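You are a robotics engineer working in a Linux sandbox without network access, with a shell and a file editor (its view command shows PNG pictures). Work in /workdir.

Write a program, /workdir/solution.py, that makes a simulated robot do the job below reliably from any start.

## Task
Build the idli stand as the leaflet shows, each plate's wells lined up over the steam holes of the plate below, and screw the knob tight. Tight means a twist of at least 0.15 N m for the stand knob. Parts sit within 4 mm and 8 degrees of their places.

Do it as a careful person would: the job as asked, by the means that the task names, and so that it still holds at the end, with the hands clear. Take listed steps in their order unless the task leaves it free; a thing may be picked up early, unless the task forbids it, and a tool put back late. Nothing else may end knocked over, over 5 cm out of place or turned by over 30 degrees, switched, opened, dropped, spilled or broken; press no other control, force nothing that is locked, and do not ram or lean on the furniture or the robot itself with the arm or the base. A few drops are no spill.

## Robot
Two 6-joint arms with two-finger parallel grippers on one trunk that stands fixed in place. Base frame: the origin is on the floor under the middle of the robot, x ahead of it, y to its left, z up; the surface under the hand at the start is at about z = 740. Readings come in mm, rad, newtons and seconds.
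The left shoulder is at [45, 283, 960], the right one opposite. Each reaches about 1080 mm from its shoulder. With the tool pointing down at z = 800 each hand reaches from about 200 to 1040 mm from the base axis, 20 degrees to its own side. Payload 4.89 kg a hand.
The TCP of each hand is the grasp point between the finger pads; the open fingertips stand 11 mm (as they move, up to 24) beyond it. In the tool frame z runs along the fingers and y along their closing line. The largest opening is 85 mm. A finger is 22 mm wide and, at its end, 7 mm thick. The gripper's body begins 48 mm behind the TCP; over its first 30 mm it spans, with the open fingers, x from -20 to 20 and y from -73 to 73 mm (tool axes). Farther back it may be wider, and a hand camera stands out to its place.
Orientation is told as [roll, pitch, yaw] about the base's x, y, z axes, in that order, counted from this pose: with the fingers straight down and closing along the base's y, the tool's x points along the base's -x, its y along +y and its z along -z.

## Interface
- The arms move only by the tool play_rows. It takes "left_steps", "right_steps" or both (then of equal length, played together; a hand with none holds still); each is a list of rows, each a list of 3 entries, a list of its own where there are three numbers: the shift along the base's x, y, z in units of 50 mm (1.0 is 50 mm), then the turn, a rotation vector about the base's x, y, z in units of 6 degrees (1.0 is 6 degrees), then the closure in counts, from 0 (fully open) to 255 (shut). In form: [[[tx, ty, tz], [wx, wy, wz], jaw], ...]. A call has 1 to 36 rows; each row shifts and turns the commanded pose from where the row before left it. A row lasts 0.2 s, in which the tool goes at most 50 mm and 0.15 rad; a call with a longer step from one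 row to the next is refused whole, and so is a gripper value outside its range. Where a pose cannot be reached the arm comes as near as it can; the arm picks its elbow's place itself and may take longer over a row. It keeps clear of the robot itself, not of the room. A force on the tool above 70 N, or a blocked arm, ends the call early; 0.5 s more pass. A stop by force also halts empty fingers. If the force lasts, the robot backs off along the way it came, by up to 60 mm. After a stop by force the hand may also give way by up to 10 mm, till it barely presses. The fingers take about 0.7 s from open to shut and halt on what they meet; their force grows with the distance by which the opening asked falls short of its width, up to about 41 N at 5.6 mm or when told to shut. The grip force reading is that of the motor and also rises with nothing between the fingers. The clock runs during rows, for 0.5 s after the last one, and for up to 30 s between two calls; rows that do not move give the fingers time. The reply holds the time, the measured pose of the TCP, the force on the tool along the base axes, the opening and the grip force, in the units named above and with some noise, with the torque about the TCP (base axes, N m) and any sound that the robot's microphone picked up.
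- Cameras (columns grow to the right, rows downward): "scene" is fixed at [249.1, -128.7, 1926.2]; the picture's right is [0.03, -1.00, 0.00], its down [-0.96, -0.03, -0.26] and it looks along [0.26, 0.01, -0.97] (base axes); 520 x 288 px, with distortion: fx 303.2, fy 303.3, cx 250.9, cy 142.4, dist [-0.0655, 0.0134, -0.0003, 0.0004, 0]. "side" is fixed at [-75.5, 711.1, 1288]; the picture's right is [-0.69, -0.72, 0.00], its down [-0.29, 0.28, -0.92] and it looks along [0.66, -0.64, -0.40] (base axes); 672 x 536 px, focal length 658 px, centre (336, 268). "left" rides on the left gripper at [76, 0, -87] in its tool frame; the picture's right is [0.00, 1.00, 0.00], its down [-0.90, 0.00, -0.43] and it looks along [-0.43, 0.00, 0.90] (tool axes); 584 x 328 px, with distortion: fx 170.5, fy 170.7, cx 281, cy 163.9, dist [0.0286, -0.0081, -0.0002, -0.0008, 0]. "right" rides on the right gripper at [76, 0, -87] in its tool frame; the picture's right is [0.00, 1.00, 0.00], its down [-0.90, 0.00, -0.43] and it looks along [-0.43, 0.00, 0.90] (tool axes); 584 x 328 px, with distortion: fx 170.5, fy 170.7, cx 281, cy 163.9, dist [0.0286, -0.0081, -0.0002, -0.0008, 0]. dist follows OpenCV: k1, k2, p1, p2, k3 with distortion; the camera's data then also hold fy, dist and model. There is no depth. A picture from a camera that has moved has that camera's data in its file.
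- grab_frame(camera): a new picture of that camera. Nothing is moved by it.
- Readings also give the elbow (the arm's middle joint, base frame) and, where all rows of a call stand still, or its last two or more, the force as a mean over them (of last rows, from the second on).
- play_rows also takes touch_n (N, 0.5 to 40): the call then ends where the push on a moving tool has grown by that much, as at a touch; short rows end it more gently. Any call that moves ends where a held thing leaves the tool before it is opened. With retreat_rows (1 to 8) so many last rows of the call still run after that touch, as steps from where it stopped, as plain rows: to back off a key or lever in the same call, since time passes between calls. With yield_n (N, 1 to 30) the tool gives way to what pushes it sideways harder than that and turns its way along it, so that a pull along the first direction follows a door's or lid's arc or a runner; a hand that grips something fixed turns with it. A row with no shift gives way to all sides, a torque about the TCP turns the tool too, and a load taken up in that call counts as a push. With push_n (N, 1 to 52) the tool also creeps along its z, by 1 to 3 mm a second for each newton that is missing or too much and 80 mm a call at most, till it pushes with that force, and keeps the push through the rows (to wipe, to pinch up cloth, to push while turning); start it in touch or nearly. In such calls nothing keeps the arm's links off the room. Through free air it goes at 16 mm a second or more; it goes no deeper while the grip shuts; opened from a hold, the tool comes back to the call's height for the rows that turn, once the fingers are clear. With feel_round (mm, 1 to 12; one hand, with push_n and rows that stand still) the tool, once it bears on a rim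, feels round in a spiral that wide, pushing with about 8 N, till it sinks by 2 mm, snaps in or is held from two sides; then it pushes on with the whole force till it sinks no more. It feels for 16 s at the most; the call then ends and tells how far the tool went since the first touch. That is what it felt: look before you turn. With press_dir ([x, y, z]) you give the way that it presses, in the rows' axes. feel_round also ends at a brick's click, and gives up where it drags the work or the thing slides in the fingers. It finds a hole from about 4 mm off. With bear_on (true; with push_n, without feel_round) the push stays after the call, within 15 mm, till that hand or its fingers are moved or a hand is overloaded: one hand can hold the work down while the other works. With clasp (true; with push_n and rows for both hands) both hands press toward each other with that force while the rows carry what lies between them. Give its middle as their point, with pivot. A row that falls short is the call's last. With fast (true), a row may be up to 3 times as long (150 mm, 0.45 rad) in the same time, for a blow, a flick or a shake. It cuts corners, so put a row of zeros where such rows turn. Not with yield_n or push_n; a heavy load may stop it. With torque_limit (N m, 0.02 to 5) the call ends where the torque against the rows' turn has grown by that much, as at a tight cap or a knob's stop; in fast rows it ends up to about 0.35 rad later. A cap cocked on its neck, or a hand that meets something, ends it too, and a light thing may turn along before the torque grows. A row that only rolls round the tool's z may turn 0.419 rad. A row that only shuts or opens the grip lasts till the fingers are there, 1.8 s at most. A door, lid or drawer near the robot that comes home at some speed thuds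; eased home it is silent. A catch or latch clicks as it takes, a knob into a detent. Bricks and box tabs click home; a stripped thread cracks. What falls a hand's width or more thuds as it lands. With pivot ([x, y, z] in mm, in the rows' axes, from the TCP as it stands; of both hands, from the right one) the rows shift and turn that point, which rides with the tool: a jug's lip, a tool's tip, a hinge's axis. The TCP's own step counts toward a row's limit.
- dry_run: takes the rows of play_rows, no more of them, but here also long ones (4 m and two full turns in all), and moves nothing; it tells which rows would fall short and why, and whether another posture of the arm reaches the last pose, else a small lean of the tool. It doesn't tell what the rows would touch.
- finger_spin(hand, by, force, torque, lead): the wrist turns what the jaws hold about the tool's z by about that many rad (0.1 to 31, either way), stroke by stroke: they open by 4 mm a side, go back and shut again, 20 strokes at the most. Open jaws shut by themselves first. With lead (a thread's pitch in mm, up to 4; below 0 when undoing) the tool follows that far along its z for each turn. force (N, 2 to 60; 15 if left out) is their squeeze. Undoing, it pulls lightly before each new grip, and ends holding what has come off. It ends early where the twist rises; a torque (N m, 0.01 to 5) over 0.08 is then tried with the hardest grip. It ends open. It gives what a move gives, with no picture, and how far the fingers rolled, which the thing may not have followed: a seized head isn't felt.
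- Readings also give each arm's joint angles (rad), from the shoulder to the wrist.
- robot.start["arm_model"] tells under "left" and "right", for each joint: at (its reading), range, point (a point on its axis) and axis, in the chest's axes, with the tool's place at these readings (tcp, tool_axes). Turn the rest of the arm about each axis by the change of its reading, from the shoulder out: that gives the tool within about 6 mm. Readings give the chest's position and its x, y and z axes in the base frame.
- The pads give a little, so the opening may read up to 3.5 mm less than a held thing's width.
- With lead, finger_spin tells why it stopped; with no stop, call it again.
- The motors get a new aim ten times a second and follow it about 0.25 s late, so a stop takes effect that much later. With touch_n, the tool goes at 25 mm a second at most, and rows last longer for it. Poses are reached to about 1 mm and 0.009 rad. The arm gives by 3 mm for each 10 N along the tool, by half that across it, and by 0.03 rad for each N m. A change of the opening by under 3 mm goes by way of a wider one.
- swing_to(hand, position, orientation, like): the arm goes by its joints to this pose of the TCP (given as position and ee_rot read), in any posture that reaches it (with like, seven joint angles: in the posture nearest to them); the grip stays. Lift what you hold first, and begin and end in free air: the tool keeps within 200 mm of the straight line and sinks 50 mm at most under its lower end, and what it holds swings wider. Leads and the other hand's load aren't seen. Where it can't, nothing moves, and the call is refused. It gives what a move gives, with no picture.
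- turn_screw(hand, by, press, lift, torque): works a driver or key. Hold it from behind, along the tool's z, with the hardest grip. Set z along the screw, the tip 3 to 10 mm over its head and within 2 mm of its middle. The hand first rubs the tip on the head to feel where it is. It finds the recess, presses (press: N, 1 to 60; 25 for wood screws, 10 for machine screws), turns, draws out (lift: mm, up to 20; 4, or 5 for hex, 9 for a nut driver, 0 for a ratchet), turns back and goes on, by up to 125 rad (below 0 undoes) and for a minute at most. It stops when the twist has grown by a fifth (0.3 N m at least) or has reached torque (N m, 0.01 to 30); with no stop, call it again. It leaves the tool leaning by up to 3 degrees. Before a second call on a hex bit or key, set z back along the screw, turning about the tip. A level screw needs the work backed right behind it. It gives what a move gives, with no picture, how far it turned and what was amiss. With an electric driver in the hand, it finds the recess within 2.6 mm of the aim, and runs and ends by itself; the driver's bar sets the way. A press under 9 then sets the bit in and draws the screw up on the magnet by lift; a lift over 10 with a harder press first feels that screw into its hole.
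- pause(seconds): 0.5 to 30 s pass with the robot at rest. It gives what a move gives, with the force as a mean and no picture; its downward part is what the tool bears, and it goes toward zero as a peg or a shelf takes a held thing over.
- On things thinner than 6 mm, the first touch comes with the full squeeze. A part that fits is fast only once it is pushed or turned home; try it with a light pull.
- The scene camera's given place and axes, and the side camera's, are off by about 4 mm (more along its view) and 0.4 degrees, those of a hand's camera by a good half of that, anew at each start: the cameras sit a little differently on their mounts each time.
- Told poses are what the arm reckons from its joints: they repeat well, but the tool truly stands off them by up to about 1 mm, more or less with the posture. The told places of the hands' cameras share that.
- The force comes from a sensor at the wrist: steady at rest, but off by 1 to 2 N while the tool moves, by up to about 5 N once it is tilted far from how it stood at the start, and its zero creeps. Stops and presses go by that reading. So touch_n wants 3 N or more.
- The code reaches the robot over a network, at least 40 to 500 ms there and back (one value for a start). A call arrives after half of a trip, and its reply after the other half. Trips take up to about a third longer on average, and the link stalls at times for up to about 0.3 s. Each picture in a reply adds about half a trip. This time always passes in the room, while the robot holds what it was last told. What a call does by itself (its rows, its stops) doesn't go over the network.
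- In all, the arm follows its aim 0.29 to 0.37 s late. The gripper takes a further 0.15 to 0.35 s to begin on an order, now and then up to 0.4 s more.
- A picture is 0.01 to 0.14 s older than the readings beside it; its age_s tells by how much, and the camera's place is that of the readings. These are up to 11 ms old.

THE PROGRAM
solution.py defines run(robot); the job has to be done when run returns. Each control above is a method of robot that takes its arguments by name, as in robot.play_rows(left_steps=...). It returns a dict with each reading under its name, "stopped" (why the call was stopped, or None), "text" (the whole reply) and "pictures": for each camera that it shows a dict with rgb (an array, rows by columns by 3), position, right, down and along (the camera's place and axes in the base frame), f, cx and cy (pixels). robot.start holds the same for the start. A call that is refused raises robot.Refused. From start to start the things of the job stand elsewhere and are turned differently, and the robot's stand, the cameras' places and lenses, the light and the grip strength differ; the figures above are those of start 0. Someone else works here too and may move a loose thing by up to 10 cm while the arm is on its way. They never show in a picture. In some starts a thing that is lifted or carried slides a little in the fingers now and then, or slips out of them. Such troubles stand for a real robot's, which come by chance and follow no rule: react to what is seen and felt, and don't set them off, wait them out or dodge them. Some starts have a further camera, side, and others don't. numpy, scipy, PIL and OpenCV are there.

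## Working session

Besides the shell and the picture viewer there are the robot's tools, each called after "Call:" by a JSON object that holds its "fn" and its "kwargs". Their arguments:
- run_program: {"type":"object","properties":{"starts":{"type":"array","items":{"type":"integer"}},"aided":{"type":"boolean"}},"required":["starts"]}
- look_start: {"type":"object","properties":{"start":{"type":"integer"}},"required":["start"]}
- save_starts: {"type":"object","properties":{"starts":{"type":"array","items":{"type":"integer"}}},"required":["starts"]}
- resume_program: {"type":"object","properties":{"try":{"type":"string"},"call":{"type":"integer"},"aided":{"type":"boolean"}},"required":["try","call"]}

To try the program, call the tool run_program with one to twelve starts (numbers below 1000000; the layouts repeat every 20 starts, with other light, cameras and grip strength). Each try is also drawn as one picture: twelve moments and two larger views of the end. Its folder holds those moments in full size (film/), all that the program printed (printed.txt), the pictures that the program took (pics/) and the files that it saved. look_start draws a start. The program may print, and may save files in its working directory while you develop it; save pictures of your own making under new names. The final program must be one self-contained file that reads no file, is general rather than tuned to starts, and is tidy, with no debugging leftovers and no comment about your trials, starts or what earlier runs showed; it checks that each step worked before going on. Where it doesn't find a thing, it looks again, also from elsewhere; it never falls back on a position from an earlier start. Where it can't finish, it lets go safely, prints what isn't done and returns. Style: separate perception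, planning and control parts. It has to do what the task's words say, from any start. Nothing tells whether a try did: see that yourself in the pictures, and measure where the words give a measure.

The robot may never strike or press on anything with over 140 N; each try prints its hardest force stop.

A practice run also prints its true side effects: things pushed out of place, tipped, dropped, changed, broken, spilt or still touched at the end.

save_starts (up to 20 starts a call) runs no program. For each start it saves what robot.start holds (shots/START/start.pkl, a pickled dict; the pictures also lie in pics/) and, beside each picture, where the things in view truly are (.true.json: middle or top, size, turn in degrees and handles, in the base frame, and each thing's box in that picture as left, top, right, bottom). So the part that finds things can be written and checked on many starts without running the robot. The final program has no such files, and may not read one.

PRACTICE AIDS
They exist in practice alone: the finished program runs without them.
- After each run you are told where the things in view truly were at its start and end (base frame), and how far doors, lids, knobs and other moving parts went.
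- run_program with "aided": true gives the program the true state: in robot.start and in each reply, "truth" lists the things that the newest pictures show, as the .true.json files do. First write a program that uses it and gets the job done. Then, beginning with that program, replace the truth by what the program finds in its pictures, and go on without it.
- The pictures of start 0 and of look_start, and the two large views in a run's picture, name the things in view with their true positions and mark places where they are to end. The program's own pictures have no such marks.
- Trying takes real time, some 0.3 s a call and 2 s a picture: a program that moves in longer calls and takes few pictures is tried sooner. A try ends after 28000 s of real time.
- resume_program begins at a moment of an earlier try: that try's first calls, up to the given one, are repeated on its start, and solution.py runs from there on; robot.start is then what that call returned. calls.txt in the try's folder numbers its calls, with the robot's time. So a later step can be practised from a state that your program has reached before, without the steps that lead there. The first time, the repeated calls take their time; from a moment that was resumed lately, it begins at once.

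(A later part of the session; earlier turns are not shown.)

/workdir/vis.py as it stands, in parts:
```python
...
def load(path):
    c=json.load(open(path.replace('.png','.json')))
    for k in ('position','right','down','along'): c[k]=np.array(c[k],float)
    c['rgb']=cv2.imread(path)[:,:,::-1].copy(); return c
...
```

View /workdir/pics/a.png

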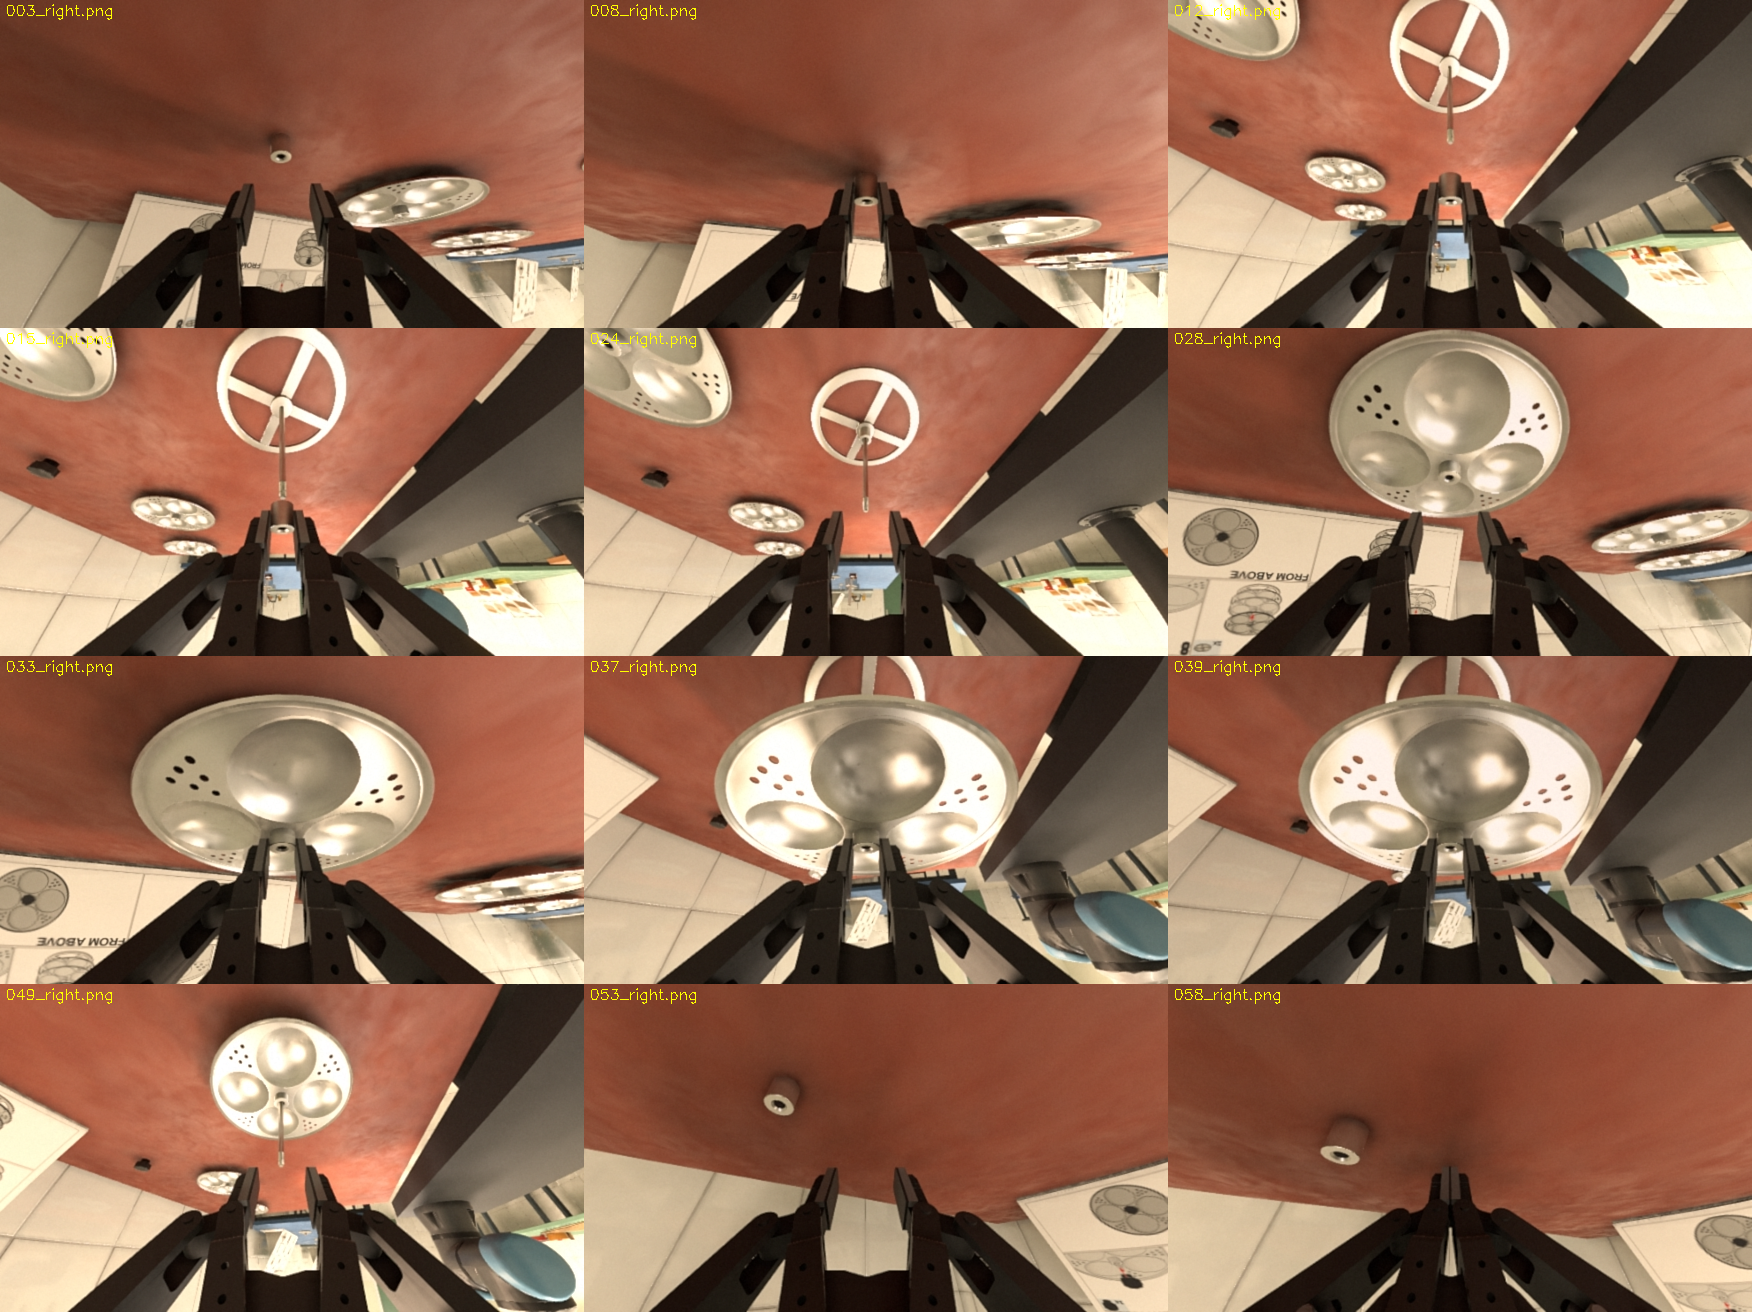

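View /workdir/pics/c.png

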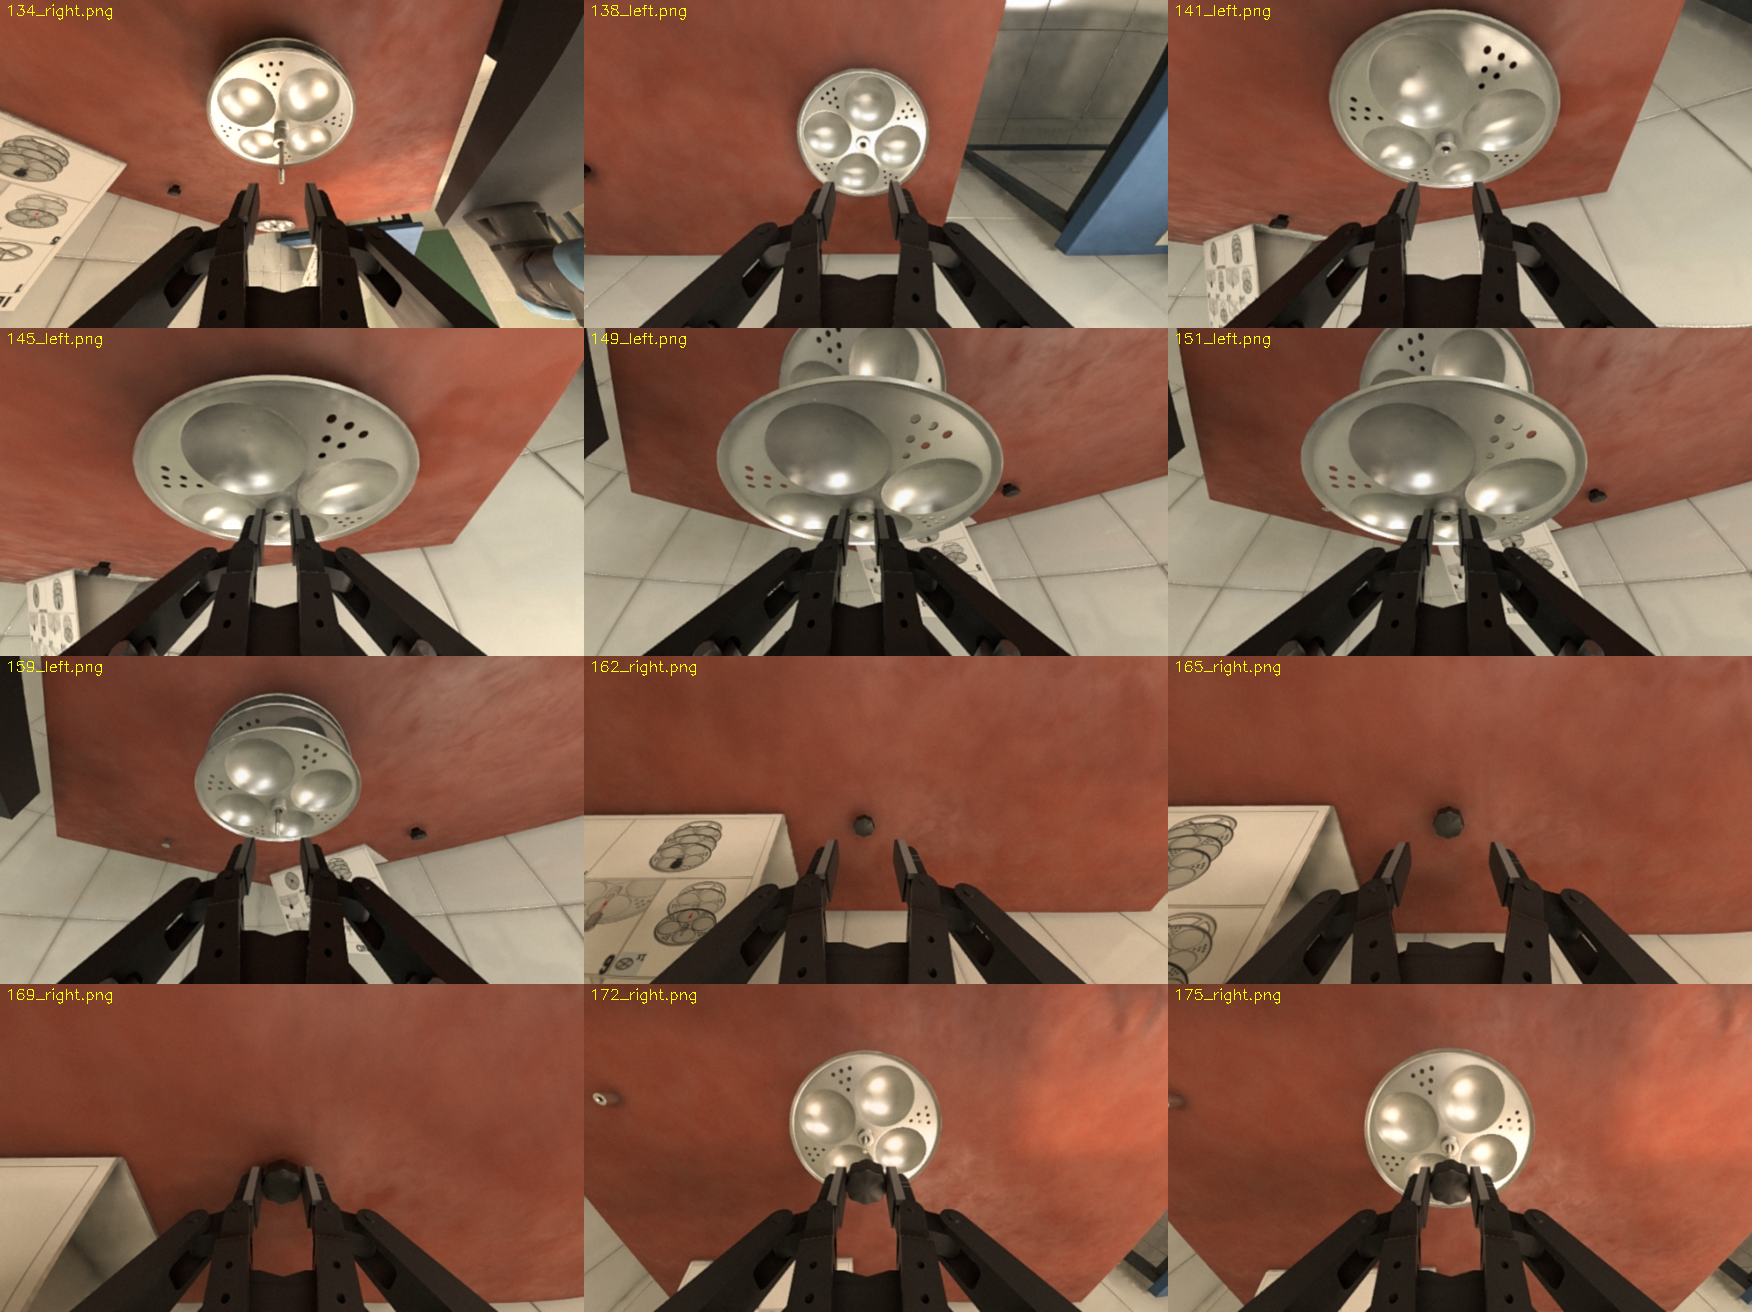

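```bash
cd /workdir; python3 -c "
import pickle,numpy as np
for s in range(0,20,3):
    st=pickle.load(open(f'shots/{s}/start.pkl','rb'))
    for c in ('left','right'):
        p=st['pictures'][c]; print(s,c,{k:v for k,v in p.items() if k in('f','fy','cx','cy','dist','model')},type(p['position']),p['rgb'].dtype)
print({k:v for k,v in st.items() if k not in('pictures','arm_model','text')})
"; python3 -c "import cv2,scipy,numpy,sys;print(cv2.__version__,scipy.__version__,numpy.__version__,sys.version)"; tail -30 runs/011_start0/printed.txt | cut -c1-250; sed -n 60,100p solution.py; sed -n 1,60p runs/009_start0/printed.txt | cut -c1-260
```

```text
0 left {'f': 170.5, 'cx': 281.0, 'cy': 163.9, 'fy': 170.7, 'dist': array([ 0.0286, -0.0081, -0.0002, -0.0008,  0.    ]), 'model': 'radial'} <class 'numpy.ndarray'> uint8
0 right {'f': 170.5, 'cx': 281.0, 'cy': 163.9, 'fy': 170.7, 'dist': array([ 0.0286, -0.0081, -0.0002, -0.0008,  0.    ]), 'model': 'radial'} <class 'numpy.ndarray'> uint8
3 left {'f': 170.5, 'cx': 281.0, 'cy': 163.9, 'fy': 170.7, 'dist': array([ 0.0286, -0.0081, -0.0002, -0.0008,  0.    ]), 'model': 'radial'} <class 'numpy.ndarray'> uint8
3 right {'f': 170.5, 'cx': 281.0, 'cy': 163.9, 'fy': 170.7, 'dist': array([ 0.0286, -0.0081, -0.0002, -0.0008,  0.    ]), 'model': 'radial'} <class 'numpy.ndarray'> uint8
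6 left {'f': 170.5, 'cx': 281.0, 'cy': 163.9, 'fy': 170.7, 'dist': array([ 0.0286, -0.0081, -0.0002, -0.0008,  0.    ]), 'model': 'radial'} <class 'numpy.ndarray'> uint8
6 right {'f': 170.5, 'cx': 281.0, 'cy': 163.9, 'fy': 170.7, 'dist': array([ 0.0286, -0.0081, -0.0002, -0.0008,  0.    ]), 'model': 'radial'} <class 'numpy.ndarray'> uint8
9 left {'f': 170.5, 'cx': 281.0, 'cy': 163.9, 'fy': 170.7, 'dist': array([ 0.0286, -0.0081, -0.0002, -0.0008,  0.    ]), 'model': 'radial'} <class 'numpy.ndarray'> uint8
9 right {'f': 170.5, 'cx': 281.0, 'cy': 163.9, 'fy': 170.7, 'dist': array([ 0.0286, -0.0081, -0.0002, -0.0008,  0.    ]), 'model': 'radial'} <class 'numpy.ndarray'> uint8
12 left {'f': 170.5, 'cx': 281.0, 'cy': 163.9, 'fy': 170.7, 'dist': array([ 0.0286, -0.0081, -0.0002, -0.0008,  0.    ]), 'model': 'radial'} <class 'numpy.ndarray'> uint8
12 right {'f': 170.5, 'cx': 281.0, 'cy': 163.9, 'fy': 170.7, 'dist': array([ 0.0286, -0.0081, -0.0002, -0.0008,  0.    ]), 'model': 'radial'} <class 'numpy.ndarray'> uint8
15 left {'f': 170.5, 'cx': 281.0, 'cy': 163.9, 'fy': 170.7, 'dist': array([ 0.0286, -0.0081, -0.0002, -0.0008,  0.    ]), 'model': 'radial'} <class 'numpy.ndarray'> uint8
15 right {'f': 170.5, 'cx': 281.0, 'cy': 163.9, 'fy': 170.7, 'dist': array([ 0.0286, -0.0081, -0.0002, -0.0008,  0.    ]), 'model': 'radial'} <class 'numpy.ndarray'> uint8
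18 left {'f': 170.5, 'cx': 281.0, 'cy': 163.9, 'fy': 170.7, 'dist': array([ 0.0286, -0.0081, -0.0002, -0.0008,  0.    ]), 'model': 'radial'} <class 'numpy.ndarray'> uint8
18 right {'f': 170.5, 'cx': 281.0, 'cy': 163.9, 'fy': 170.7, 'dist': array([ 0.0286, -0.0081, -0.0002, -0.0008,  0.    ]), 'model': 'radial'} <class 'numpy.ndarray'> uint8
{'stopped': None, 'clock': 0.0, 'left_position': [666.1, 313.5, 1071.2], 'left_ee_rot': [0.0, 0.0, 0.0], 'left_force': [0.0, 0.0, 0.0], 'left_moment': [0.0, 0.0, 0.0], 'left_opening': 85.1, 'left_grip_force': 0.0, 'left_joint angles': [-0.045, 0.269, 0.0, 1.447, 1.716, 1.571, -0.045], 'left_elbow': [172.9, 418.0, 1370.0], 'right_position': [654.3, -177.5, 1056.9], 'right_ee_rot': [-0.002, 0.0, 0.002], 'right_force': [0.0, 0.0, 0.0], 'right_moment': [0.0, 0.0, 0.0], 'right_opening': 85.1, 'right_grip_force': 0.0, 'right_joint angles': [0.178, 0.339, 0.0, 1.391, 1.73, 1.573, 0.176], 'right_elbow': [197.1, -388.1, 1361.1], 'chest position': [0.0, 0.1, 960.0], 'chest axes': [[1.0, 0.0, 0.0], [0.0, 1.0, 0.0], [0.0, 0.0, 1.0]]}
4.12.0 1.16.1 2.3.5 3.13.15 (main, Aug  5 2026, 12:25:43) [GCC 15.3.0]
shut 316.0 [ 422.8 -167.6  910.9] -2.794 [-0.3, 0.9, 0.9] 0.02 30.9 None 
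turn 5.5 321.3 [ 422.9 -167.9  910. ] 2.697 [-1.0, -0.2, 5.5] 0.04 30.9 None 
      [('foot', [423.0, -167.0, 811.0], -24.0), ('late', [423.0, -167.0, 834.0], 155.0), ('knob', [423.0, -167.0, 886.0], -92.0)]
back 327.5 [ 422.7 -167.7  908.3] -2.793 [0.2, 0.0, 0.0] 0.02 43.7 None 
shut 329.7 [ 422.7 -167.6  908.4] -2.791 [0.2, -0.1, 0.0] 0.01 30.9 None 
turn 11.0 335.0 [ 422.6 -167.6  907.4] 2.702 [-0.9, 0.0, 5.6] 0.03 30.9 None 
back 340.7 [ 422.9 -167.6  904.9] -2.803 [0.1, -0.2, 0.3] 0.01 43.7 None 
shut 342.3 [ 422.9 -167.5  905.1] -2.8 [0.0, 0.6, 0.7] 0.02 30.9 None 
turn 16.5 347.6 [ 422.8 -167.9  904.3] 2.7 [-1.4, 0.1, 5.6] 0.02 30.9 None 
back 353.5 [ 422.7 -167.7  902.3] -2.805 [-0.2, 0.6, 0.1] 0.01 43.7 None 
shut 355.2 [ 422.7 -167.7  902.3] -2.803 [-0.1, 0.3, 0.2] 0.01 30.9 None 
turn 22.0 360.6 [ 422.9 -167.8  901.7] 2.693 [-0.9, -0.4, 6.2] 0.04 30.9 None 
back 366.3 [ 422.9 -167.7  899.7] -2.794 [0.0, -0.5, 0.4] 0.01 43.7 None 
shut 367.8 [ 422.9 -167.7  899.8] -2.796 [0.2, 0.3, 0.7] 0.01 30.9 None 
turn 27.5 373.2 [ 422.9 -167.6  899. ] 2.698 [-0.5, -0.4, 5.5] 0.04 30.9 None 
      [('foot', [422.0, -168.0, 811.0], -24.0), ('late', [423.0, -167.0, 834.0], 155.0), ('knob', [422.0, -168.0, 883.0], 88.0)]
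back 379.6 [ 422.6 -167.8  896.5] -2.798 [0.7, 0.4, 0.7] 0.03 43.7 None 
shut 381.8 [ 422.7 -167.8  896.7] -2.796 [-0.2, 0.1, 1.0] 0.02 30.9 None 
slow 29.27 389.9 [ 423.1 -167.5  896.3] -0.998 [-5.7, -2.8, 20.6] 0.02 30.9 None 
slow 31.06 398.1 [ 423.2 -168.   896. ] 0.789 [-5.7, -3.1, 21.0] 0.03 30.9 None 
slow 32.86 406.2 [ 422.8 -168.1  895.6] 2.587 [-3.5, -2.1, 18.7] 0.03 30.9 None 
back 411.9 [ 423.1 -167.8  888.2] -2.793 [0.4, 0.0, 0.8] 0.01 43.7 None 
shut 414.1 [ 423.  -167.7  888.3] -2.789 [0.1, 1.1, 1.0] 0.0 30.4 None 
slow 34.65 422.2 [ 423.  -167.7  887.8] -0.998 [-3.9, -1.6, 19.4] 0.03 30.4 None 
slow 36.44 430.3 [ 423.1 -167.8  887.3] 0.794 [-4.5, -2.3, 21.5] 0.04 30.4 None 
slow 37.92 438.9 [ 423.4 -167.3  885.1] 2.274 [0.6, -0.2, 0.9] -0.04 28.3 stopped in row 31 (right hand): the torque grew by the amount asked; the commanded pose is 
      [('foot', [423.0, -167.0, 811.0], -24.0), ('late', [423.0, -167.0, 834.0], 155.0), ('knob', [423.0, -167.0, 881.0], -137.0)]
fine 37.94 441.1 [ 423.5 -167.3  884.9] 2.295 [-5.5, -3.5, 23.9] 0.51 28.3 None 
      [('foot', [423.0, -167.0, 811.0], -24.0), ('late', [423.0, -167.0, 834.0], 155.0), ('knob', [423.0, -167.0, 881.0], -138.0)]
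      [('foot', [423.0, -167.0, 811.0], -24.0), ('late', [423.0, -167.0, 834.0], 155.0), ('knob', [423.0, -167.0, 881.0], -138.0)]
        a.still(1,jaw=125)
        turn(-(q()+2.8),0.41); rep('back')
        a.still(1,jaw=255); rep('shut')
        if tot<27:
            q0=q(); turn(5.5,0.25,push_n=6,torque_limit=0.15); tot+=q()-q0; rep(f'turn {tot:.1f}')
            if k in(0,4): st()
        else:
            for j in range(3):
                q0=q(); turn(1.8,0.05,push_n=20,torque_limit=0.2); tot+=q()-q0; rep(f'slow {tot:.2f}')
                if a.rep['stopped']: break
            if a.rep['stopped']: break
    st()
    for j in range(6):
        q0=q(); turn(0.04,0.01,push_n=25); tot+=q()-q0; rep(f'fine {tot:.2f}')
        if abs(a.rep['right_moment'][2])>0.4: break
    st()
    a.still(1,jaw=100); a.go(a.cp+40*Z); st()
      [('d foot', [421.0, -176.0, 811.0], -25.0, 0, [740.0, 882.0]), ('spacer', [421.0, -176.0, 758.0], 179.0, 0, [748.0, 768.0]), (' plate', [420.0, -176.0, 774.0], -26.0, 0, [760.0, 788.0])]
near [466.0, -582.0, 750.0]
at t 90.2 [ 466.8 -573.8  771.6] [-1.1, -0.5, 1.4] 42.0 {}
gripped t 93.3 [ 466.8 -573.8  771.6] [-1.1, -1.0, 1.5] 0.0 {}
lifted t 96.5 [ 467.  -573.5  949.5] [-0.6, -0.3, 1.2] 0.0 {}
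touch t 107.6 [ 415.5 -184.   905.2] [0.8, 1.2, 0.6] 0.0 {'stopped in row 12 (right hand)': "the force on the tool changed by as much as was asked; the commanded pose 
feel t 125.2 [ 414.4 -185.   900. ] [0.4, -4.1, 7.5] 0.0 {'the right tool went since the first touch': [-1.1, -0.8, -4.8]}
seat t 126.4 [ 414.  -184.2  899.6] [0.6, 0.3, 0.4] 0.0 {'stopped in row 2 (right hand)': "the force on the tool changed by as much as was asked; the commanded pose n
      [('d foot', [425.0, -169.0, 811.0], -25.0, 0, [740.0, 882.0]), ('spacer', [425.0, -169.0, 758.0], 180.0, 0, [748.0, 768.0]), (' plate', [424.0, -169.0, 774.0], -25.0, 0, [760.0, 788.0])]
near [688.0, 98.0, 754.0]
at t 144.6 [683.   96.1 786.2] [1.0, 0.4, 1.1] 42.0 {}
gripped t 147.8 [682.9  96.1 786.3] [0.5, -0.7, 0.2] 19.9 {}
lifted t 151.0 [683.   96.2 950.3] [1.1, -0.1, -1.7] 19.9 {}
touch t 160.9 [ 424.8 -173.3  918.7] [0.9, 0.1, 0.1] 19.9 {'stopped in row 14 (right hand)': "the force on the tool changed by as much as was asked; the commanded pose 
feel t 169.6 [ 424.8 -173.3  838.3] [1.2, 1.2, -1.3] 19.9 {'the right tool went since the first touch': [0.0, 0.9, -79.4]}
seat t 171.4 [ 425.6 -173.7  826.1] [0.9, 1.0, 2.0] 19.9 {'stopped in row 5 (right hand)': "the force on the tool changed by as much as was asked; the commanded pose n
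      [('d foot', [424.0, -168.0, 811.0], -25.0, 0, [740.0, 882.0]), (' plate', [423.0, -168.0, 794.0], -70.0, 0, [780.0, 808.0]), ('spacer', [424.0, -168.0, 758.0], 180.0, 0, [748.0, 768.0]), (' plate', [423.0, -168.0, 774.0], -25.0, 0, [760.0, 788.0])]
near [452.0, -372.0, 750.0]
at t 193.0 [ 450.7 -381.   772. ] [0.5, 0.9, 0.0] 41.2 {}
gripped t 196.1 [ 450.7 -381.   772.1] [0.4, 0.6, 0.5] 18.1 {}
lifted t 199.3 [ 450.4 -381.2  950. ] [1.0, 0.1, -0.7] 18.1 {}
touch t 207.1 [ 419.  -175.9  911.8] [1.8, 0.9, -0.1] 18.1 {'stopped in row 8 (right hand)': "the force on the tool changed by as much as was asked; the commanded pose n
feel t 230.2 [ 419.7 -175.9  839.5] [-1.5, 0.0, 12.4] 18.1 {'the right tool went since the first touch': [0.7, -0.1, -0.7]}
seat t 231.2 [ 419.6 -175.9  839.5] [0.6, 0.2, 1.3] 18.1 {'stopped in row 1 (right hand)': "the force on the tool changed by as much as was asked; the commanded pose n
      [('d foot', [423.0, -168.0, 811.0], -24.0, 0, [740.0, 882.0]), (' plate', [423.0, -168.0, 794.0], -68.0, 0, [780.0, 808.0]), ('spacer', [424.0, -168.0, 758.0], -179.0, 0, [748.0, 768.0]), (' plate', [423.0, -168.0, 774.0], -24.0, 0, [760.0, 788.0]), ('sp
near [769.0, 370.0, 754.0]
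at t 251.9 [765.1 373.2 785.8] [-0.8, -0.8, -0.3] 42.0 {}
gripped t 255.0 [765.  373.2 785.8] [-0.7, -1.4, 0.0] 19.9 {}
lifted t 258.2 [764.9 372.9 950. ] [-0.4, -0.7, -2.6] 19.9 {}
touch t 270.2 [ 419.1 -164.1  912.5] [-0.9, -0.5, -2.3] 19.9 {}
seat t 273.4 [ 419.5 -164.3  865.7] [-0.1, -0.5, -0.1] 19.9 {'stopped in row 12 (left hand)': "the force on the tool changed by as much as was asked; the commanded pose n
      [('d foot', [423.0, -168.0, 811.0], -24.0, 0, [740.0, 882.0]), (' plate', [423.0, -168.0, 794.0], -68.0, 0, [780.0, 808.0]), ('spacer', [424.0, -168.0, 758.0], -179.0, 0, [748.0, 768.0]), (' plate', [423.0, -168.0, 774.0], -24.0, 0, [760.0, 788.0]), ('sp
near [819.0, -76.0, 753.0]
knob t 297.1 [819.1 -74.7 777.1] [0.3, 0.1, 1.5] 30.9 {}
      [('d foot', [423.0, -168.0, 811.0], -24.0, 0, [740.0, 882.0]), (' plate', [423.0, -168.0, 794.0], -68.0, 0, [780.0, 808.0]), ('spacer', [424.0, -168.0, 758.0], -179.0, 0, [748.0, 768.0]), (' plate', [423.0, -168.0, 774.0], -24.0, 0, [760.0, 788.0]), ('sp
```

```bash
mkdir -p /workdir/src && cd /workdir && python3 -c "
import numpy as np; print(np.load('x.npy'))"
cat > src/0_head.py <<'EOF'
"""Builds the idli stand: spacer, plate, spacer, plate, spacer, plate, knob, and screws the knob tight.

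Lengths are in mm, angles in rad, all in the base frame unless said otherwise. The file has five parts:
the things' dimensions, perception, planning, control, and the job itself.
"""
from dataclasses import dataclass, field

import cv2
import numpy as np
from scipy import ndimage
from scipy.optimize import least_squares
from scipy.spatial.transform import Rotation

# ======================================================================================================
# The things of the job
# ======================================================================================================

UP = np.array([0.0, 0.0, 1.0])
QUARTER = np.pi / 2
TABLE_GUESS = 740.0


@dataclass(frozen=True)
class Kind:
    """A kind of part. Heights count from the table when the part stands on it."""
    name: str
    radius: float
    height: float
    mouth: float        # where its bore begins
    grip_back: float    # the TCP holds it from this far behind its axis ...
    grip_height: float  # ... and at this height
    widths: tuple       # least and greatest opening while it is held


SPACER = Kind('spacer', 9.0, 20.0, 0.0, 9.0, 32.0, (16.0, 19.5))
PLATE = Kind('plate', 92.0, 28.0, 8.0, 5.5, 45.5, (18.0, 21.5))
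KNOB = Kind('knob', 15.5, 27.0, 0.0, 8.0, 33.0, (26.0, 32.5))
FOOT = Kind('foot', 78.0, 8.0, 0.0, 9.0, 48.0, (2.0, 8.0))

BUILD_ORDER = (SPACER, PLATE, SPACER, PLATE, SPACER, PLATE, KNOB)
ROD_TOP = 142.0
RING_INNER, RING_TOP, SPOKE_HALF_WIDTH = 66.0, 4.0, 7.5
SHEET_TOP, RIM_TOP = 18.0, 22.0
KNOB_HEAD_BOTTOM, KNOB_HEAD_RADIUS = 12.0, 14.8
KNOB_FREE_FALL = 8.5      # the knob goes this far down the rod before its thread takes
LEAFLET_WIDTH, LEAFLET_HEIGHT, LEAFLET_LEAN = 420.0, 265.0, np.radians(26)


def unit(angle):
    """The level unit vector at this angle from the base's x."""
    angle = np.asarray(angle, float)
    return np.stack([np.cos(angle), np.sin(angle), np.zeros_like(angle)], -1)


def turn(vector):
    """The matrix of a rotation vector."""
    return Rotation.from_rotvec(vector).as_matrix()


def wrap(angle, period=2 * np.pi):
    return (angle + period / 2) % period - period / 2


def gap(a, b):
    """The level distance between points."""
    return np.linalg.norm((np.asarray(a) - np.asarray(b))[..., :2], axis=-1)


# The steam holes in a plate's own frame, whose x runs through a well.
HOLES = np.array([radius * unit(QUARTER * (cluster + 0.5) + np.radians(side)) + SHEET_TOP * UP
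                  for cluster in range(4)
                  for radius, side in ((58, 0), (68, -4), (68, 4), (78, -7), (78, 0), (78, 7))])


@dataclass(frozen=True, eq=False)
class Pose:
    position: np.ndarray
    axes: np.ndarray = field(default_factory=lambda: np.eye(3))

    @staticmethod
    def level(position, yaw=0.0):
        return Pose(np.array(position, float), turn(yaw * UP))

    @property
    def yaw(self):
        return np.arctan2(self.axes[1, 0], self.axes[0, 0])

    @property
    def tilt(self):
        return np.arccos(min(1.0, abs(self.axes[2, 2])))

    def __matmul__(self, other):
        return Pose(self.place(other.position), self.axes @ other.axes)

    def place(self, points):
        return np.asarray(points) @ self.axes.T + self.position

    def inverse(self):
        return Pose(-self.axes.T @ self.position, self.axes.T)

    def shifted(self, by):
        return Pose(self.position + by, self.axes)

    def at_height(self, z):
        return self.shifted((z - self.position[2]) * UP)

    def nudged(self, change):
        """Shifted and turned along its own axes by six numbers."""
        return self @ Pose(np.asarray(change[:3], float), turn(change[3:]))


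@dataclass(eq=False)
class Part:
    """A part and where it is: the pose of the middle of its underside."""
    kind: Kind
    pose: Pose

    @property
    def position(self):
        return self.pose.position

EOF
cat > src/1_perception.py <<'EOF'

# ======================================================================================================
# Perception
# ======================================================================================================

class Picture:
    """A hand camera's picture, with what is needed to map the room into it."""

    def __init__(self, data, tool, opening, mount):
        self.data = data
        self.tool = tool
        self.told = Pose(np.array(data['position'], float),
                         np.column_stack([data['right'], data['down'], data['along']]))
        self.camera = self.told.nudged(mount)
        self.red, self.green = (data['rgb'][:, :, channel].astype(np.float32) for channel in (0, 1))
        self.clear = np.zeros(self.red.shape, np.float32)
        self.clear[2:-2, 2:-2] = 1
        finger = opening / 2 + 12
        self.hide(tool.place([(x, side * y, z) for side in (-1, 1)
                              for x, y, z in ((14, finger, 27), (20, finger + 35, -25), (20, 80, -48),
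                                              (20, 80, -70), (-40, 80, -70))]))

    def hide(self, points):
        """Rules out what the convex body with these corners covers."""
        cv2.fillConvexPoly(self.clear, cv2.convexHull(np.rint(self.project(points)).astype(np.int32)), 0)

    def project(self, points, camera=None):
        camera = camera or self.camera
        local = (np.asarray(points, float) - camera.position) @ camera.axes
        x, y = (np.clip(local[..., i] / np.maximum(local[..., 2], 1e-3), -2.1, 2.1) for i in (0, 1))
        k1, k2, p1, p2, k3 = self.data.get('dist', np.zeros(5))
        r2 = np.minimum(x * x + y * y, 4.5)
        gain = 1 + r2 * (k1 + r2 * (k2 + r2 * k3))
        column = x * gain + 2 * p1 * x * y + p2 * (r2 + 2 * x * x)
        row = y * gain + 2 * p2 * x * y + p1 * (r2 + 2 * y * y)
        return np.stack([self.data['f'] * column + self.data['cx'],
                         self.data.get('fy', self.data['f']) * row + self.data['cy']], -1)

    def sample(self, points, *images):
        """Whether each point of a two-dimensional array is in clear view, and the images' values there."""
        pixels = self.project(points).astype(np.float32)
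        seen = cv2.remap(self.clear, pixels, None, cv2.INTER_NEAREST) > 0
        return [seen] + [cv2.remap(image, pixels, None, cv2.INTER_CUBIC, borderMode=cv2.BORDER_REPLICATE)
                         for image in images]

    def grain(self, points):
        """How many mm of a level surface one pixel covers at these points."""
        offset = np.asarray(points) - self.camera.position
        depth = np.maximum(offset @ self.camera.axes[:, 2], 1.0)
        return depth / self.data['f'] * np.sqrt(depth / np.maximum(-offset[..., 2], 1.0))

    def greyness(self):
        """0 on the table's red, 1 on what has no colour, whatever the light."""
        redness = (self.red - self.green) / (self.red + self.green + 8)
        table = redness[(redness > 0.17) & (self.clear > 0)]
        typical = np.median(table) if table.size > 500 else 0.3
        return np.clip((0.85 * typical - redness) / (0.85 * typical - 0.08), 0, 1).astype(np.float32)


def grid(half, step):
    """Points on a square round the origin of the x-y plane; x grows with the first index."""
    count = int(round(half / step))
    x, y = np.mgrid[-count:count + 1, -count:count + 1] * float(step)
    return np.stack([x, y, np.zeros_like(x)], -1)


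def summits(score, least, spacing):
    """The indices of a map's local maxima."""
    return np.argwhere((score > least) & (score == ndimage.maximum_filter(score, spacing)))


def mean_under(kernel, image, seen):
    """The mean of the seen part of a map under a kernel, and the share of the kernel that is seen."""
    kernel = kernel.astype(np.float32) / kernel.sum()
    share = cv2.filter2D(seen.astype(np.float32), -1, kernel, borderType=cv2.BORDER_CONSTANT)
    total = cv2.filter2D((image * seen).astype(np.float32), -1, kernel, borderType=cv2.BORDER_CONSTANT)
    return total / np.maximum(share, 1e-3), share


# ---- Finding parts on the table ----------------------------------------------------------------------

MAP_STEP = 2.0


def annulus(*bands):
    radius = np.linalg.norm(grid(max(outer for _, outer in bands), MAP_STEP), axis=-1)
    return np.any([(inner <= radius) & (radius <= outer) for inner, outer in bands], axis=0)


# For each kind: the height to look at, where it is grey, where the table shows round it,
# the least contrast between the two, and the coarsest pixel that still shows it.
SIGNATURES = {
    PLATE: (RIM_TOP, annulus((0, 40), (72, 86)), annulus((99, 109)), 0.68, 7.0),
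    FOOT: (RING_TOP, annulus((68, 76)), annulus((52, 61), (83, 90)), 0.5, 5.5),
    KNOB: (22.0, annulus((0, 11)), annulus((23, 28)), 0.55, 4.5),
    SPACER: (SPACER.height, annulus((0, 7.5)), annulus((15, 21)), 0.38, 4.0),
}


@dataclass
class Sighting:
    kind: Kind
    position: np.ndarray
    score: float
    grain: float


def sight_parts(picture, kind, centre, reach):
    """All upright parts of a kind that the picture shows within reach of a point on the table."""
    height, inside, outside, least, coarsest = SIGNATURES[kind]
    points = grid(reach + kind.radius + 20, MAP_STEP) + centre + height * UP
    seen, grey, red, green = picture.sample(points, picture.greyness(), picture.red, picture.green)
    (inner, inner_share), (outer, outer_share) = (mean_under(k, grey, seen) for k in (inside, outside))
    grain = picture.grain(points)
    small = kind.radius < 30
    fits = (inner_share > (0.9 if small else 0.55)) & (outer_share > 0.5) & (grain < coarsest)
    if small:
        image = green if kind is SPACER else red
        ratio = mean_under(inside, image, seen)[0] / np.maximum(mean_under(outside, image, seen)[0], 1)
        fits &= (outer < 0.45) & (ratio > 1.2 if kind is SPACER else ratio < 0.72)
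    score = np.where(fits & (gap(points, centre) < reach), inner - outer, 0)
    return [Sighting(kind, points[i, j] - height * UP, score[i, j], grain[i, j])
            for i, j in summits(score, least, 15)]


def hidden_by_rod(picture, sighting, foot):
    """Whether the sighting is only the bright rod, seen against the table."""
    rod = picture.project(foot + np.linspace(0, ROD_TOP, 60)[:, None] * UP)
    spot = picture.project(sighting.position + SIGNATURES[sighting.kind][0] * UP)
    return np.linalg.norm(rod - spot, axis=1).min() < 6


def merge_sightings(sightings):
    """One position for each thing that was sighted, the surest first."""
    groups = []
    for sighting in sorted(sightings, key=lambda s: s.grain):
        for group in groups:
            if gap(group[0].position, sighting.position) < max(16, sighting.kind.radius):
                group.append(sighting)
                break
        else:
            groups.append([sighting])
    groups.sort(key=lambda group: -sum(s.score / s.grain for s in group))
    return [np.average([s.position for s in group], axis=0, weights=[s.score / s.grain ** 3 for s in group])
            for group in groups]


def map_room(pictures, table_z):
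    """The table's bounds (least and greatest x and y) and the pose of the leaflet's front edge, or None."""
    step = 4.0
    points = grid(900, step)[85:-45] + (650, 0, table_z)
    total, weight = np.zeros(points.shape[:2]), np.zeros(points.shape[:2])
    for picture in pictures:
        seen, grey = picture.sample(points, picture.greyness())
        trust = seen / picture.grain(points) ** 2
        total += trust * grey
        weight += trust
    seen = weight > 0
    grey = total / np.maximum(weight, 1e-9)
    labels, _ = ndimage.label(ndimage.binary_opening(seen & (grey < 0.5), iterations=3))
    top = points[labels == np.argmax(np.bincount(labels.ravel())[1:]) + 1]
    bounds = top[:, :2].min(0), top[:, :2].max(0)

    best, leaflet = 0.0, None
    for yaw in np.radians(np.arange(-15, 16, 3)):
        depth, along, _ = np.moveaxis(np.abs(grid(LEAFLET_WIDTH / 2 + 60, step) @ turn(yaw * UP) - (10, 0, 0)), -1, 0)
        front = np.abs((grid(LEAFLET_WIDTH / 2 + 60, step) @ turn(yaw * UP))[..., 0] + 10)
        sheet = mean_under((depth < 9) & (along < LEAFLET_WIDTH / 2), grey, seen)
        before = mean_under((front < 9) & (along < LEAFLET_WIDTH / 2), grey, seen)
        beside = mean_under((depth < 9) & (np.abs(along - LEAFLET_WIDTH / 2 - 25) < 20), grey, seen)
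        score = (sheet[0] - np.maximum(before[0], 0.8 * beside[0])) * (sheet[1] > 0.7) * (before[1] > 0.7)
        score *= points[..., 0] < bounds[1][0] - 80
        if score.max() > max(best, 0.5):
            best, leaflet = score.max(), Pose.level(points[np.unravel_index(score.argmax(), score.shape)], yaw)
    return bounds, leaflet

EOF
cat > dev.py <<'EOF'
import json,glob,pickle,sys,time
import numpy as np, cv2
np.set_printoptions(suppress=True,precision=2,linewidth=200)
exec(''.join(open(f).read() for f in sorted(glob.glob('/workdir/src/*.py'))))
_a=np.radians(25.36)
CAM=Pose(np.array([76,0,-87.]),np.column_stack([[0,1,0],[-np.cos(_a),0,-np.sin(_a)],[-np.sin(_a),0,np.cos(_a)]]))
def pic(path,opening=42,mount=np.zeros(6)):
    c=json.load(open(path.replace('.png','.json'))); c['rgb']=cv2.imread(path)[:,:,::-1].copy()
    told=Pose(np.array(c['position']),np.column_stack([c['right'],c['down'],c['along']]))
    return Picture(c,told@CAM.inverse(),opening,np.array(mount,float))
def truth(s):
    th={}
    for f in glob.glob(f'/workdir/shots/{s%20}/pics/*.true.json'):
        for t in json.load(open(f))['things']: th[(t['name'],tuple(t['centre']))]=t
    return list(th.values())
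def tile(ims,out,cols):
    H=max(i.shape[0] for i in ims); W=max(i.shape[1] for i in ims)
    ims=[cv2.copyMakeBorder(np.ascontiguousarray(i),0,H-i.shape[0],0,W-i.shape[1],0) for i in ims]
    while len(ims)%cols: ims.append(np.zeros_like(ims[0]))
    cv2.imwrite(out,np.vstack([np.hstack(ims[i:i+cols]) for i in range(0,len(ims),cols)]))
EOF
cat > t1.py <<'EOF'
from dev import *
for k in SIGNATURES:
    v=list(SIGNATURES[k]); v[3]*=0.6; SIGNATURES[k]=tuple(v)
res={k:([],[]) for k in SIGNATURES}
t0=time.time()
for s in range(20):
    T=truth(s); ps=[pic(f'shots/{s}/pics/000_{c}.png',85) for c in('left','right')]
    foot=np.array([t['centre'] for t in T if 'foot' in t['name']][0]); foot[2]=740
    for p in ps:
        for k in SIGNATURES:
            for g in sight_parts(p,k,np.r_[p.camera.position[:2]+(150,0),740],600):
                if k is SPACER and hidden_by_rod(p,g,foot): continue
                d=min(gap(t['centre'],g.position) for t in T if k.name in t['name'])
                res[k][int(d>14)].append((round(float(g.score),2),s,round(float(d),1),round(float(g.grain),1),tuple(g.position[:2].astype(int).tolist())))
    b,l=map_room(ps,740); L=[t for t in T if 'leaf' in t['name']]
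    print(s,b,None if l is None else (l.position,np.degrees(l.yaw).round()),[(t['centre'],t['yaw']) for t in L])
print(time.time()-t0)
for k,(a,b) in res.items():
    print(k.name,len(a),'true lowest',sorted(a)[:6],'maxerr',max(x[2] for x in a)); print('   false',len(b),sorted(b)[::-1][:8])
EOF
python3 t1.py
```

```text
[ 6.52760874e+02 -2.81608037e+02  7.57726982e+02 -1.32671272e+00
  5.80634445e+01  6.79035411e+01  4.74892908e+00  7.80758923e+01
  7.74981865e+01  9.53186136e+00 -9.36919238e-01 -3.20934077e-01
  8.40195239e-01  1.37130821e-03 -2.48321022e-03  3.07085843e-03]
0 (array([ 294., -764.]), array([1026.,  548.])) (array([ 806., -448.,  740.]), np.float64(3.0)) [([905.0, -409.0, 873.0], -89.0)]
1 (array([ 366., -616.]), array([950., 676.])) None []
2 (array([ 338., -660.]), array([970., 628.])) None []
3 (array([ 422., -760.]), array([1058.,  528.])) (array([ 870., -328.,  740.]), np.float64(0.0)) [([964.0, -421.0, 873.0], -90.0)]
4 (array([ 406., -712.]), array([1138.,  604.])) None [([999.0, -341.0, 873.0], -92.0)]
5 (array([ 474., -708.]), array([1118.,  580.])) (array([ 906., -296.,  740.]), np.float64(-3.0)) [([1003.0, -354.0, 873.0], -94.0)]
6 (array([ 418., -824.]), array([1082.,  492.])) None []
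7 (array([ 322., -768.]), array([1030.,  532.])) None [([949.0, -363.0, 873.0], -95.0)]
8 (array([ 310., -716.]), array([866., 572.])) None []
9 (array([ 322., -716.]), array([1006.,  580.])) (array([ 842., -356.,  740.]), np.float64(12.0)) []
10 (array([ 338., -620.]), array([934., 676.])) (array([ 754., -236.,  740.]), np.float64(3.0)) [([850.0, -220.0, 873.0], -89.0)]
11 (array([ 382., -712.]), array([1022.,  580.])) (array([ 734., -368.,  740.]), np.float64(0.0)) [([830.0, -363.0, 873.0], -90.0)]
12 (array([ 318., -672.]), array([966., 632.])) None []
13 (array([ 358., -716.]), array([1074.,  580.])) (array([ 790., -460.,  740.]), np.float64(0.0)) [([887.0, -452.0, 873.0], -90.0)]
14 (array([ 318., -664.]), array([874., 632.])) None []
15 (array([ 346., -768.]), array([1026.,  532.])) (array([ 802., -360.,  740.]), np.float64(6.0)) [([901.0, -329.0, 873.0], -86.0)]
16 (array([ 354., -716.]), array([1126.,  588.])) None [([1008.0, -336.0, 873.0], -91.0)]
17 (array([ 270., -772.]), array([1006.,  528.])) (array([ 770., -548.,  740.]), np.float64(6.0)) []
18 (array([ 442., -672.]), array([1074.,  632.])) (array([ 866., -276.,  740.]), np.float64(0.0)) [([962.0, -278.0, 873.0], -91.0)]
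19 (array([ 374., -620.]), array([1074.,  684.])) (array([ 798., -124.,  740.]), np.float64(-6.0)) [([896.0, -134.0, 873.0], -95.0)]
30.97955632209778
plate 60 true lowest [(0.94, 11, 11.7, 1.7, (435, 148)), (0.94, 17, 8.6, 2.2, (461, 140)), (0.95, 12, 9.2, 2.3, (629, 450)), (0.96, 13, 6.2, 1.8, (675, 156)), (0.96, 14, 4.2, 2.5, (625, -255)), (0.97, 12, 12.9, 2.1, (555, -221))] maxerr 12.9
   false 68 [(0.99, 9, 15.7, 2.2, (562, 240)), (0.97, 15, 15.5, 2.5, (793, 233)), (0.96, 8, 16.6, 2.9, (696, 143)), (0.85, 1, 16.3, 2.4, (662, -208)), (0.84, 19, 16.7, 2.5, (757, 247)), (0.77, 13, 29.0, 2.2, (566, -298)), (0.77, 1, 21.0, 2.3, (681, -183)), (0.74, 15, 37.6, 1.5, (521, 101))]
foot 36 true lowest [(0.79, 3, 5.0, 1.8, (470, -20)), (0.84, 13, 2.8, 1.5, (573, -56)), (0.85, 8, 6.7, 2.8, (650, -68)), (0.86, 11, 1.8, 2.0, (499, -69)), (0.88, 4, 2.8, 2.6, (713, -76)), (0.88, 16, 3.3, 2.9, (698, -64))] maxerr 7.9
   false 7 [(0.35, 19, 256.0, 2.6, (761, 245)), (0.34, 1, 511.7, 2.5, (666, -204)), (0.32, 8, 240.8, 2.8, (638, -302)), (0.31, 14, 286.8, 3.1, (719, 212)), (0.31, 6, 244.6, 2.9, (760, -413)), (0.31, 6, 222.9, 2.9, (760, -391)), (0.3, 4, 257.2, 2.5, (699, 177))]
knob 19 true lowest [(0.84, 17, 7.5, 3.0, (718, -167)), (0.94, 5, 4.7, 2.6, (797, -20)), (0.94, 15, 0.9, 2.9, (750, -360)), (0.95, 19, 9.0, 2.3, (713, -94)), (0.96, 1, 8.5, 2.9, (837, -155)), (0.96, 6, 2.1, 2.6, (841, -202))] maxerr 9.0
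   false 0 []
spacer 58 true lowest [(0.78, 14, 9.7, 2.8, (683, -431)), (0.81, 7, 3.7, 1.6, (392, -211)), (0.86, 3, 5.5, 1.7, (472, -210)), (0.86, 15, 5.8, 1.4, (503, -252)), (0.87, 3, 3.8, 2.9, (790, -494)), (0.89, 17, 3.5, 2.7, (636, -467))] maxerr 12.0
   false 499 [(0.92, 12, 217.4, 1.4, (369, -332)), (0.87, 5, 291.2, 2.6, (801, -20)), (0.84, 16, 125.7, 2.6, (765, -224)), (0.82, 15, 225.7, 2.5, (789, -142)), (0.82, 0, 210.5, 3.1, (810, -601)), (0.8, 6, 389.0, 2.8, (758, -175)), (0.79, 19, 306.8, 2.8, (719, -103)), (0.79, 18, 403.2, 1.6, (476, 136))]
```

```bash
cd /workdir && python3 - <<'EOF'
import re
s=open('src/1_perception.py').read()
s=s.replace("annulus((0, 40), (72, 86)), annulus((99, 109)), 0.68","annulus((0, 20), (82, 92)), annulus((94, 104)), 0.68")
s=s.replace("annulus((68, 76)), annulus((52, 61), (83, 90)), 0.5","annulus((66, 78)), annulus((56, 65), (79, 87)), 0.5")
s=s.replace("annulus((0, 11)), annulus((23, 28)), 0.55","annulus((0, 15)), annulus((18, 26)), 0.55")
s=s.replace("annulus((0, 7.5)), annulus((15, 21)), 0.38","annulus((0, 9)), annulus((11, 19)), 0.38")
open('src/1_perception.py','w').write(s)
EOF
cat > t1.py <<'EOF'
from dev import *
for k in SIGNATURES:
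    v=list(SIGNATURES[k]); v[3]*=0.8; SIGNATURES[k]=tuple(v)
res={k:([],[]) for k in SIGNATURES}
for s in range(20):
    T=truth(s); ps=[pic(f'shots/{s}/pics/000_{c}.png',85) for c in('left','right')]
    foot=np.array([t['centre'] for t in T if 'foot' in t['name']][0]); foot[2]=740
    for p in ps:
        for k in SIGNATURES:
            for g in sight_parts(p,k,np.r_[p.camera.position[:2]+(150,0),740],600):
                if k is SPACER and hidden_by_rod(p,g,foot): continue
                d=min(gap(t['centre'],g.position) for t in T if k.name in t['name'])
                c=p.project(g.position+20*UP)
                im=cv2.resize(cv2.getRectSubPix(p.data['rgb'][:,:,::-1].copy(),(32,32),tuple(c)),None,fx=4,fy=4,interpolation=cv2.INTER_CUBIC)
                cv2.putText(im,f'{g.score:.2f} {g.grain:.1f}',(2,12),0,0.45,(0,255,255))
                res[k][int(d>14)].append(((round(float(g.score),2),s,round(float(d),1),round(float(g.grain),1)),im))
for k,(a,b) in res.items():
    a.sort(key=lambda x:x[0]); b.sort(key=lambda x:x[0],reverse=True)
    print(k.name,len(a),'true lowest',[x[0] for x in a[:6]],'maxerr',max(x[0][2] for x in a)); print('   false',len(b),[x[0] for x in b[:8]])
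tile([x[1] for x in res[SPACER][0][:39]]+[x[1] for x in res[SPACER][1][:52]]+[x[1] for x in res[KNOB][0][:26]],'pics/a.png',13)
EOF
python3 t1.py
```

```text
plate 62 true lowest [(0.78, 11, 9.3, 1.7), (0.83, 4, 5.3, 2.0), (0.87, 6, 6.6, 2.8), (0.87, 12, 6.5, 2.3), (0.87, 13, 6.0, 1.8), (0.87, 17, 4.1, 2.2)] maxerr 11.9
   false 2 [(0.84, 8, 15.1, 2.9), (0.56, 18, 280.8, 1.6)]
foot 36 true lowest [(0.69, 3, 4.0, 1.8), (0.74, 11, 1.1, 2.0), (0.74, 13, 1.2, 1.5), (0.74, 16, 3.3, 2.9), (0.75, 16, 4.4, 2.4), (0.76, 8, 6.7, 2.8)] maxerr 7.9
   false 0 []
knob 19 true lowest [(0.57, 17, 9.9, 3.0), (0.6, 5, 4.7, 2.6), (0.72, 12, 8.0, 1.4), (0.78, 16, 4.8, 3.1), (0.8, 6, 4.0, 2.6), (0.8, 15, 2.2, 2.9)] maxerr 9.9
   false 0 []
spacer 58 true lowest [(0.55, 14, 9.6, 2.8), (0.69, 3, 6.2, 2.9), (0.71, 17, 3.5, 2.7), (0.75, 6, 7.4, 3.0), (0.76, 7, 3.0, 1.6), (0.79, 4, 4.8, 1.4)] maxerr 10.1
   false 436 [(0.74, 17, 96.9, 3.1), (0.71, 12, 217.7, 1.4), (0.67, 6, 389.9, 2.8), (0.66, 15, 232.8, 2.5), (0.64, 18, 403.2, 1.6), (0.63, 5, 414.5, 2.9), (0.62, 19, 306.8, 2.8), (0.62, 5, 467.0, 2.9)]
```

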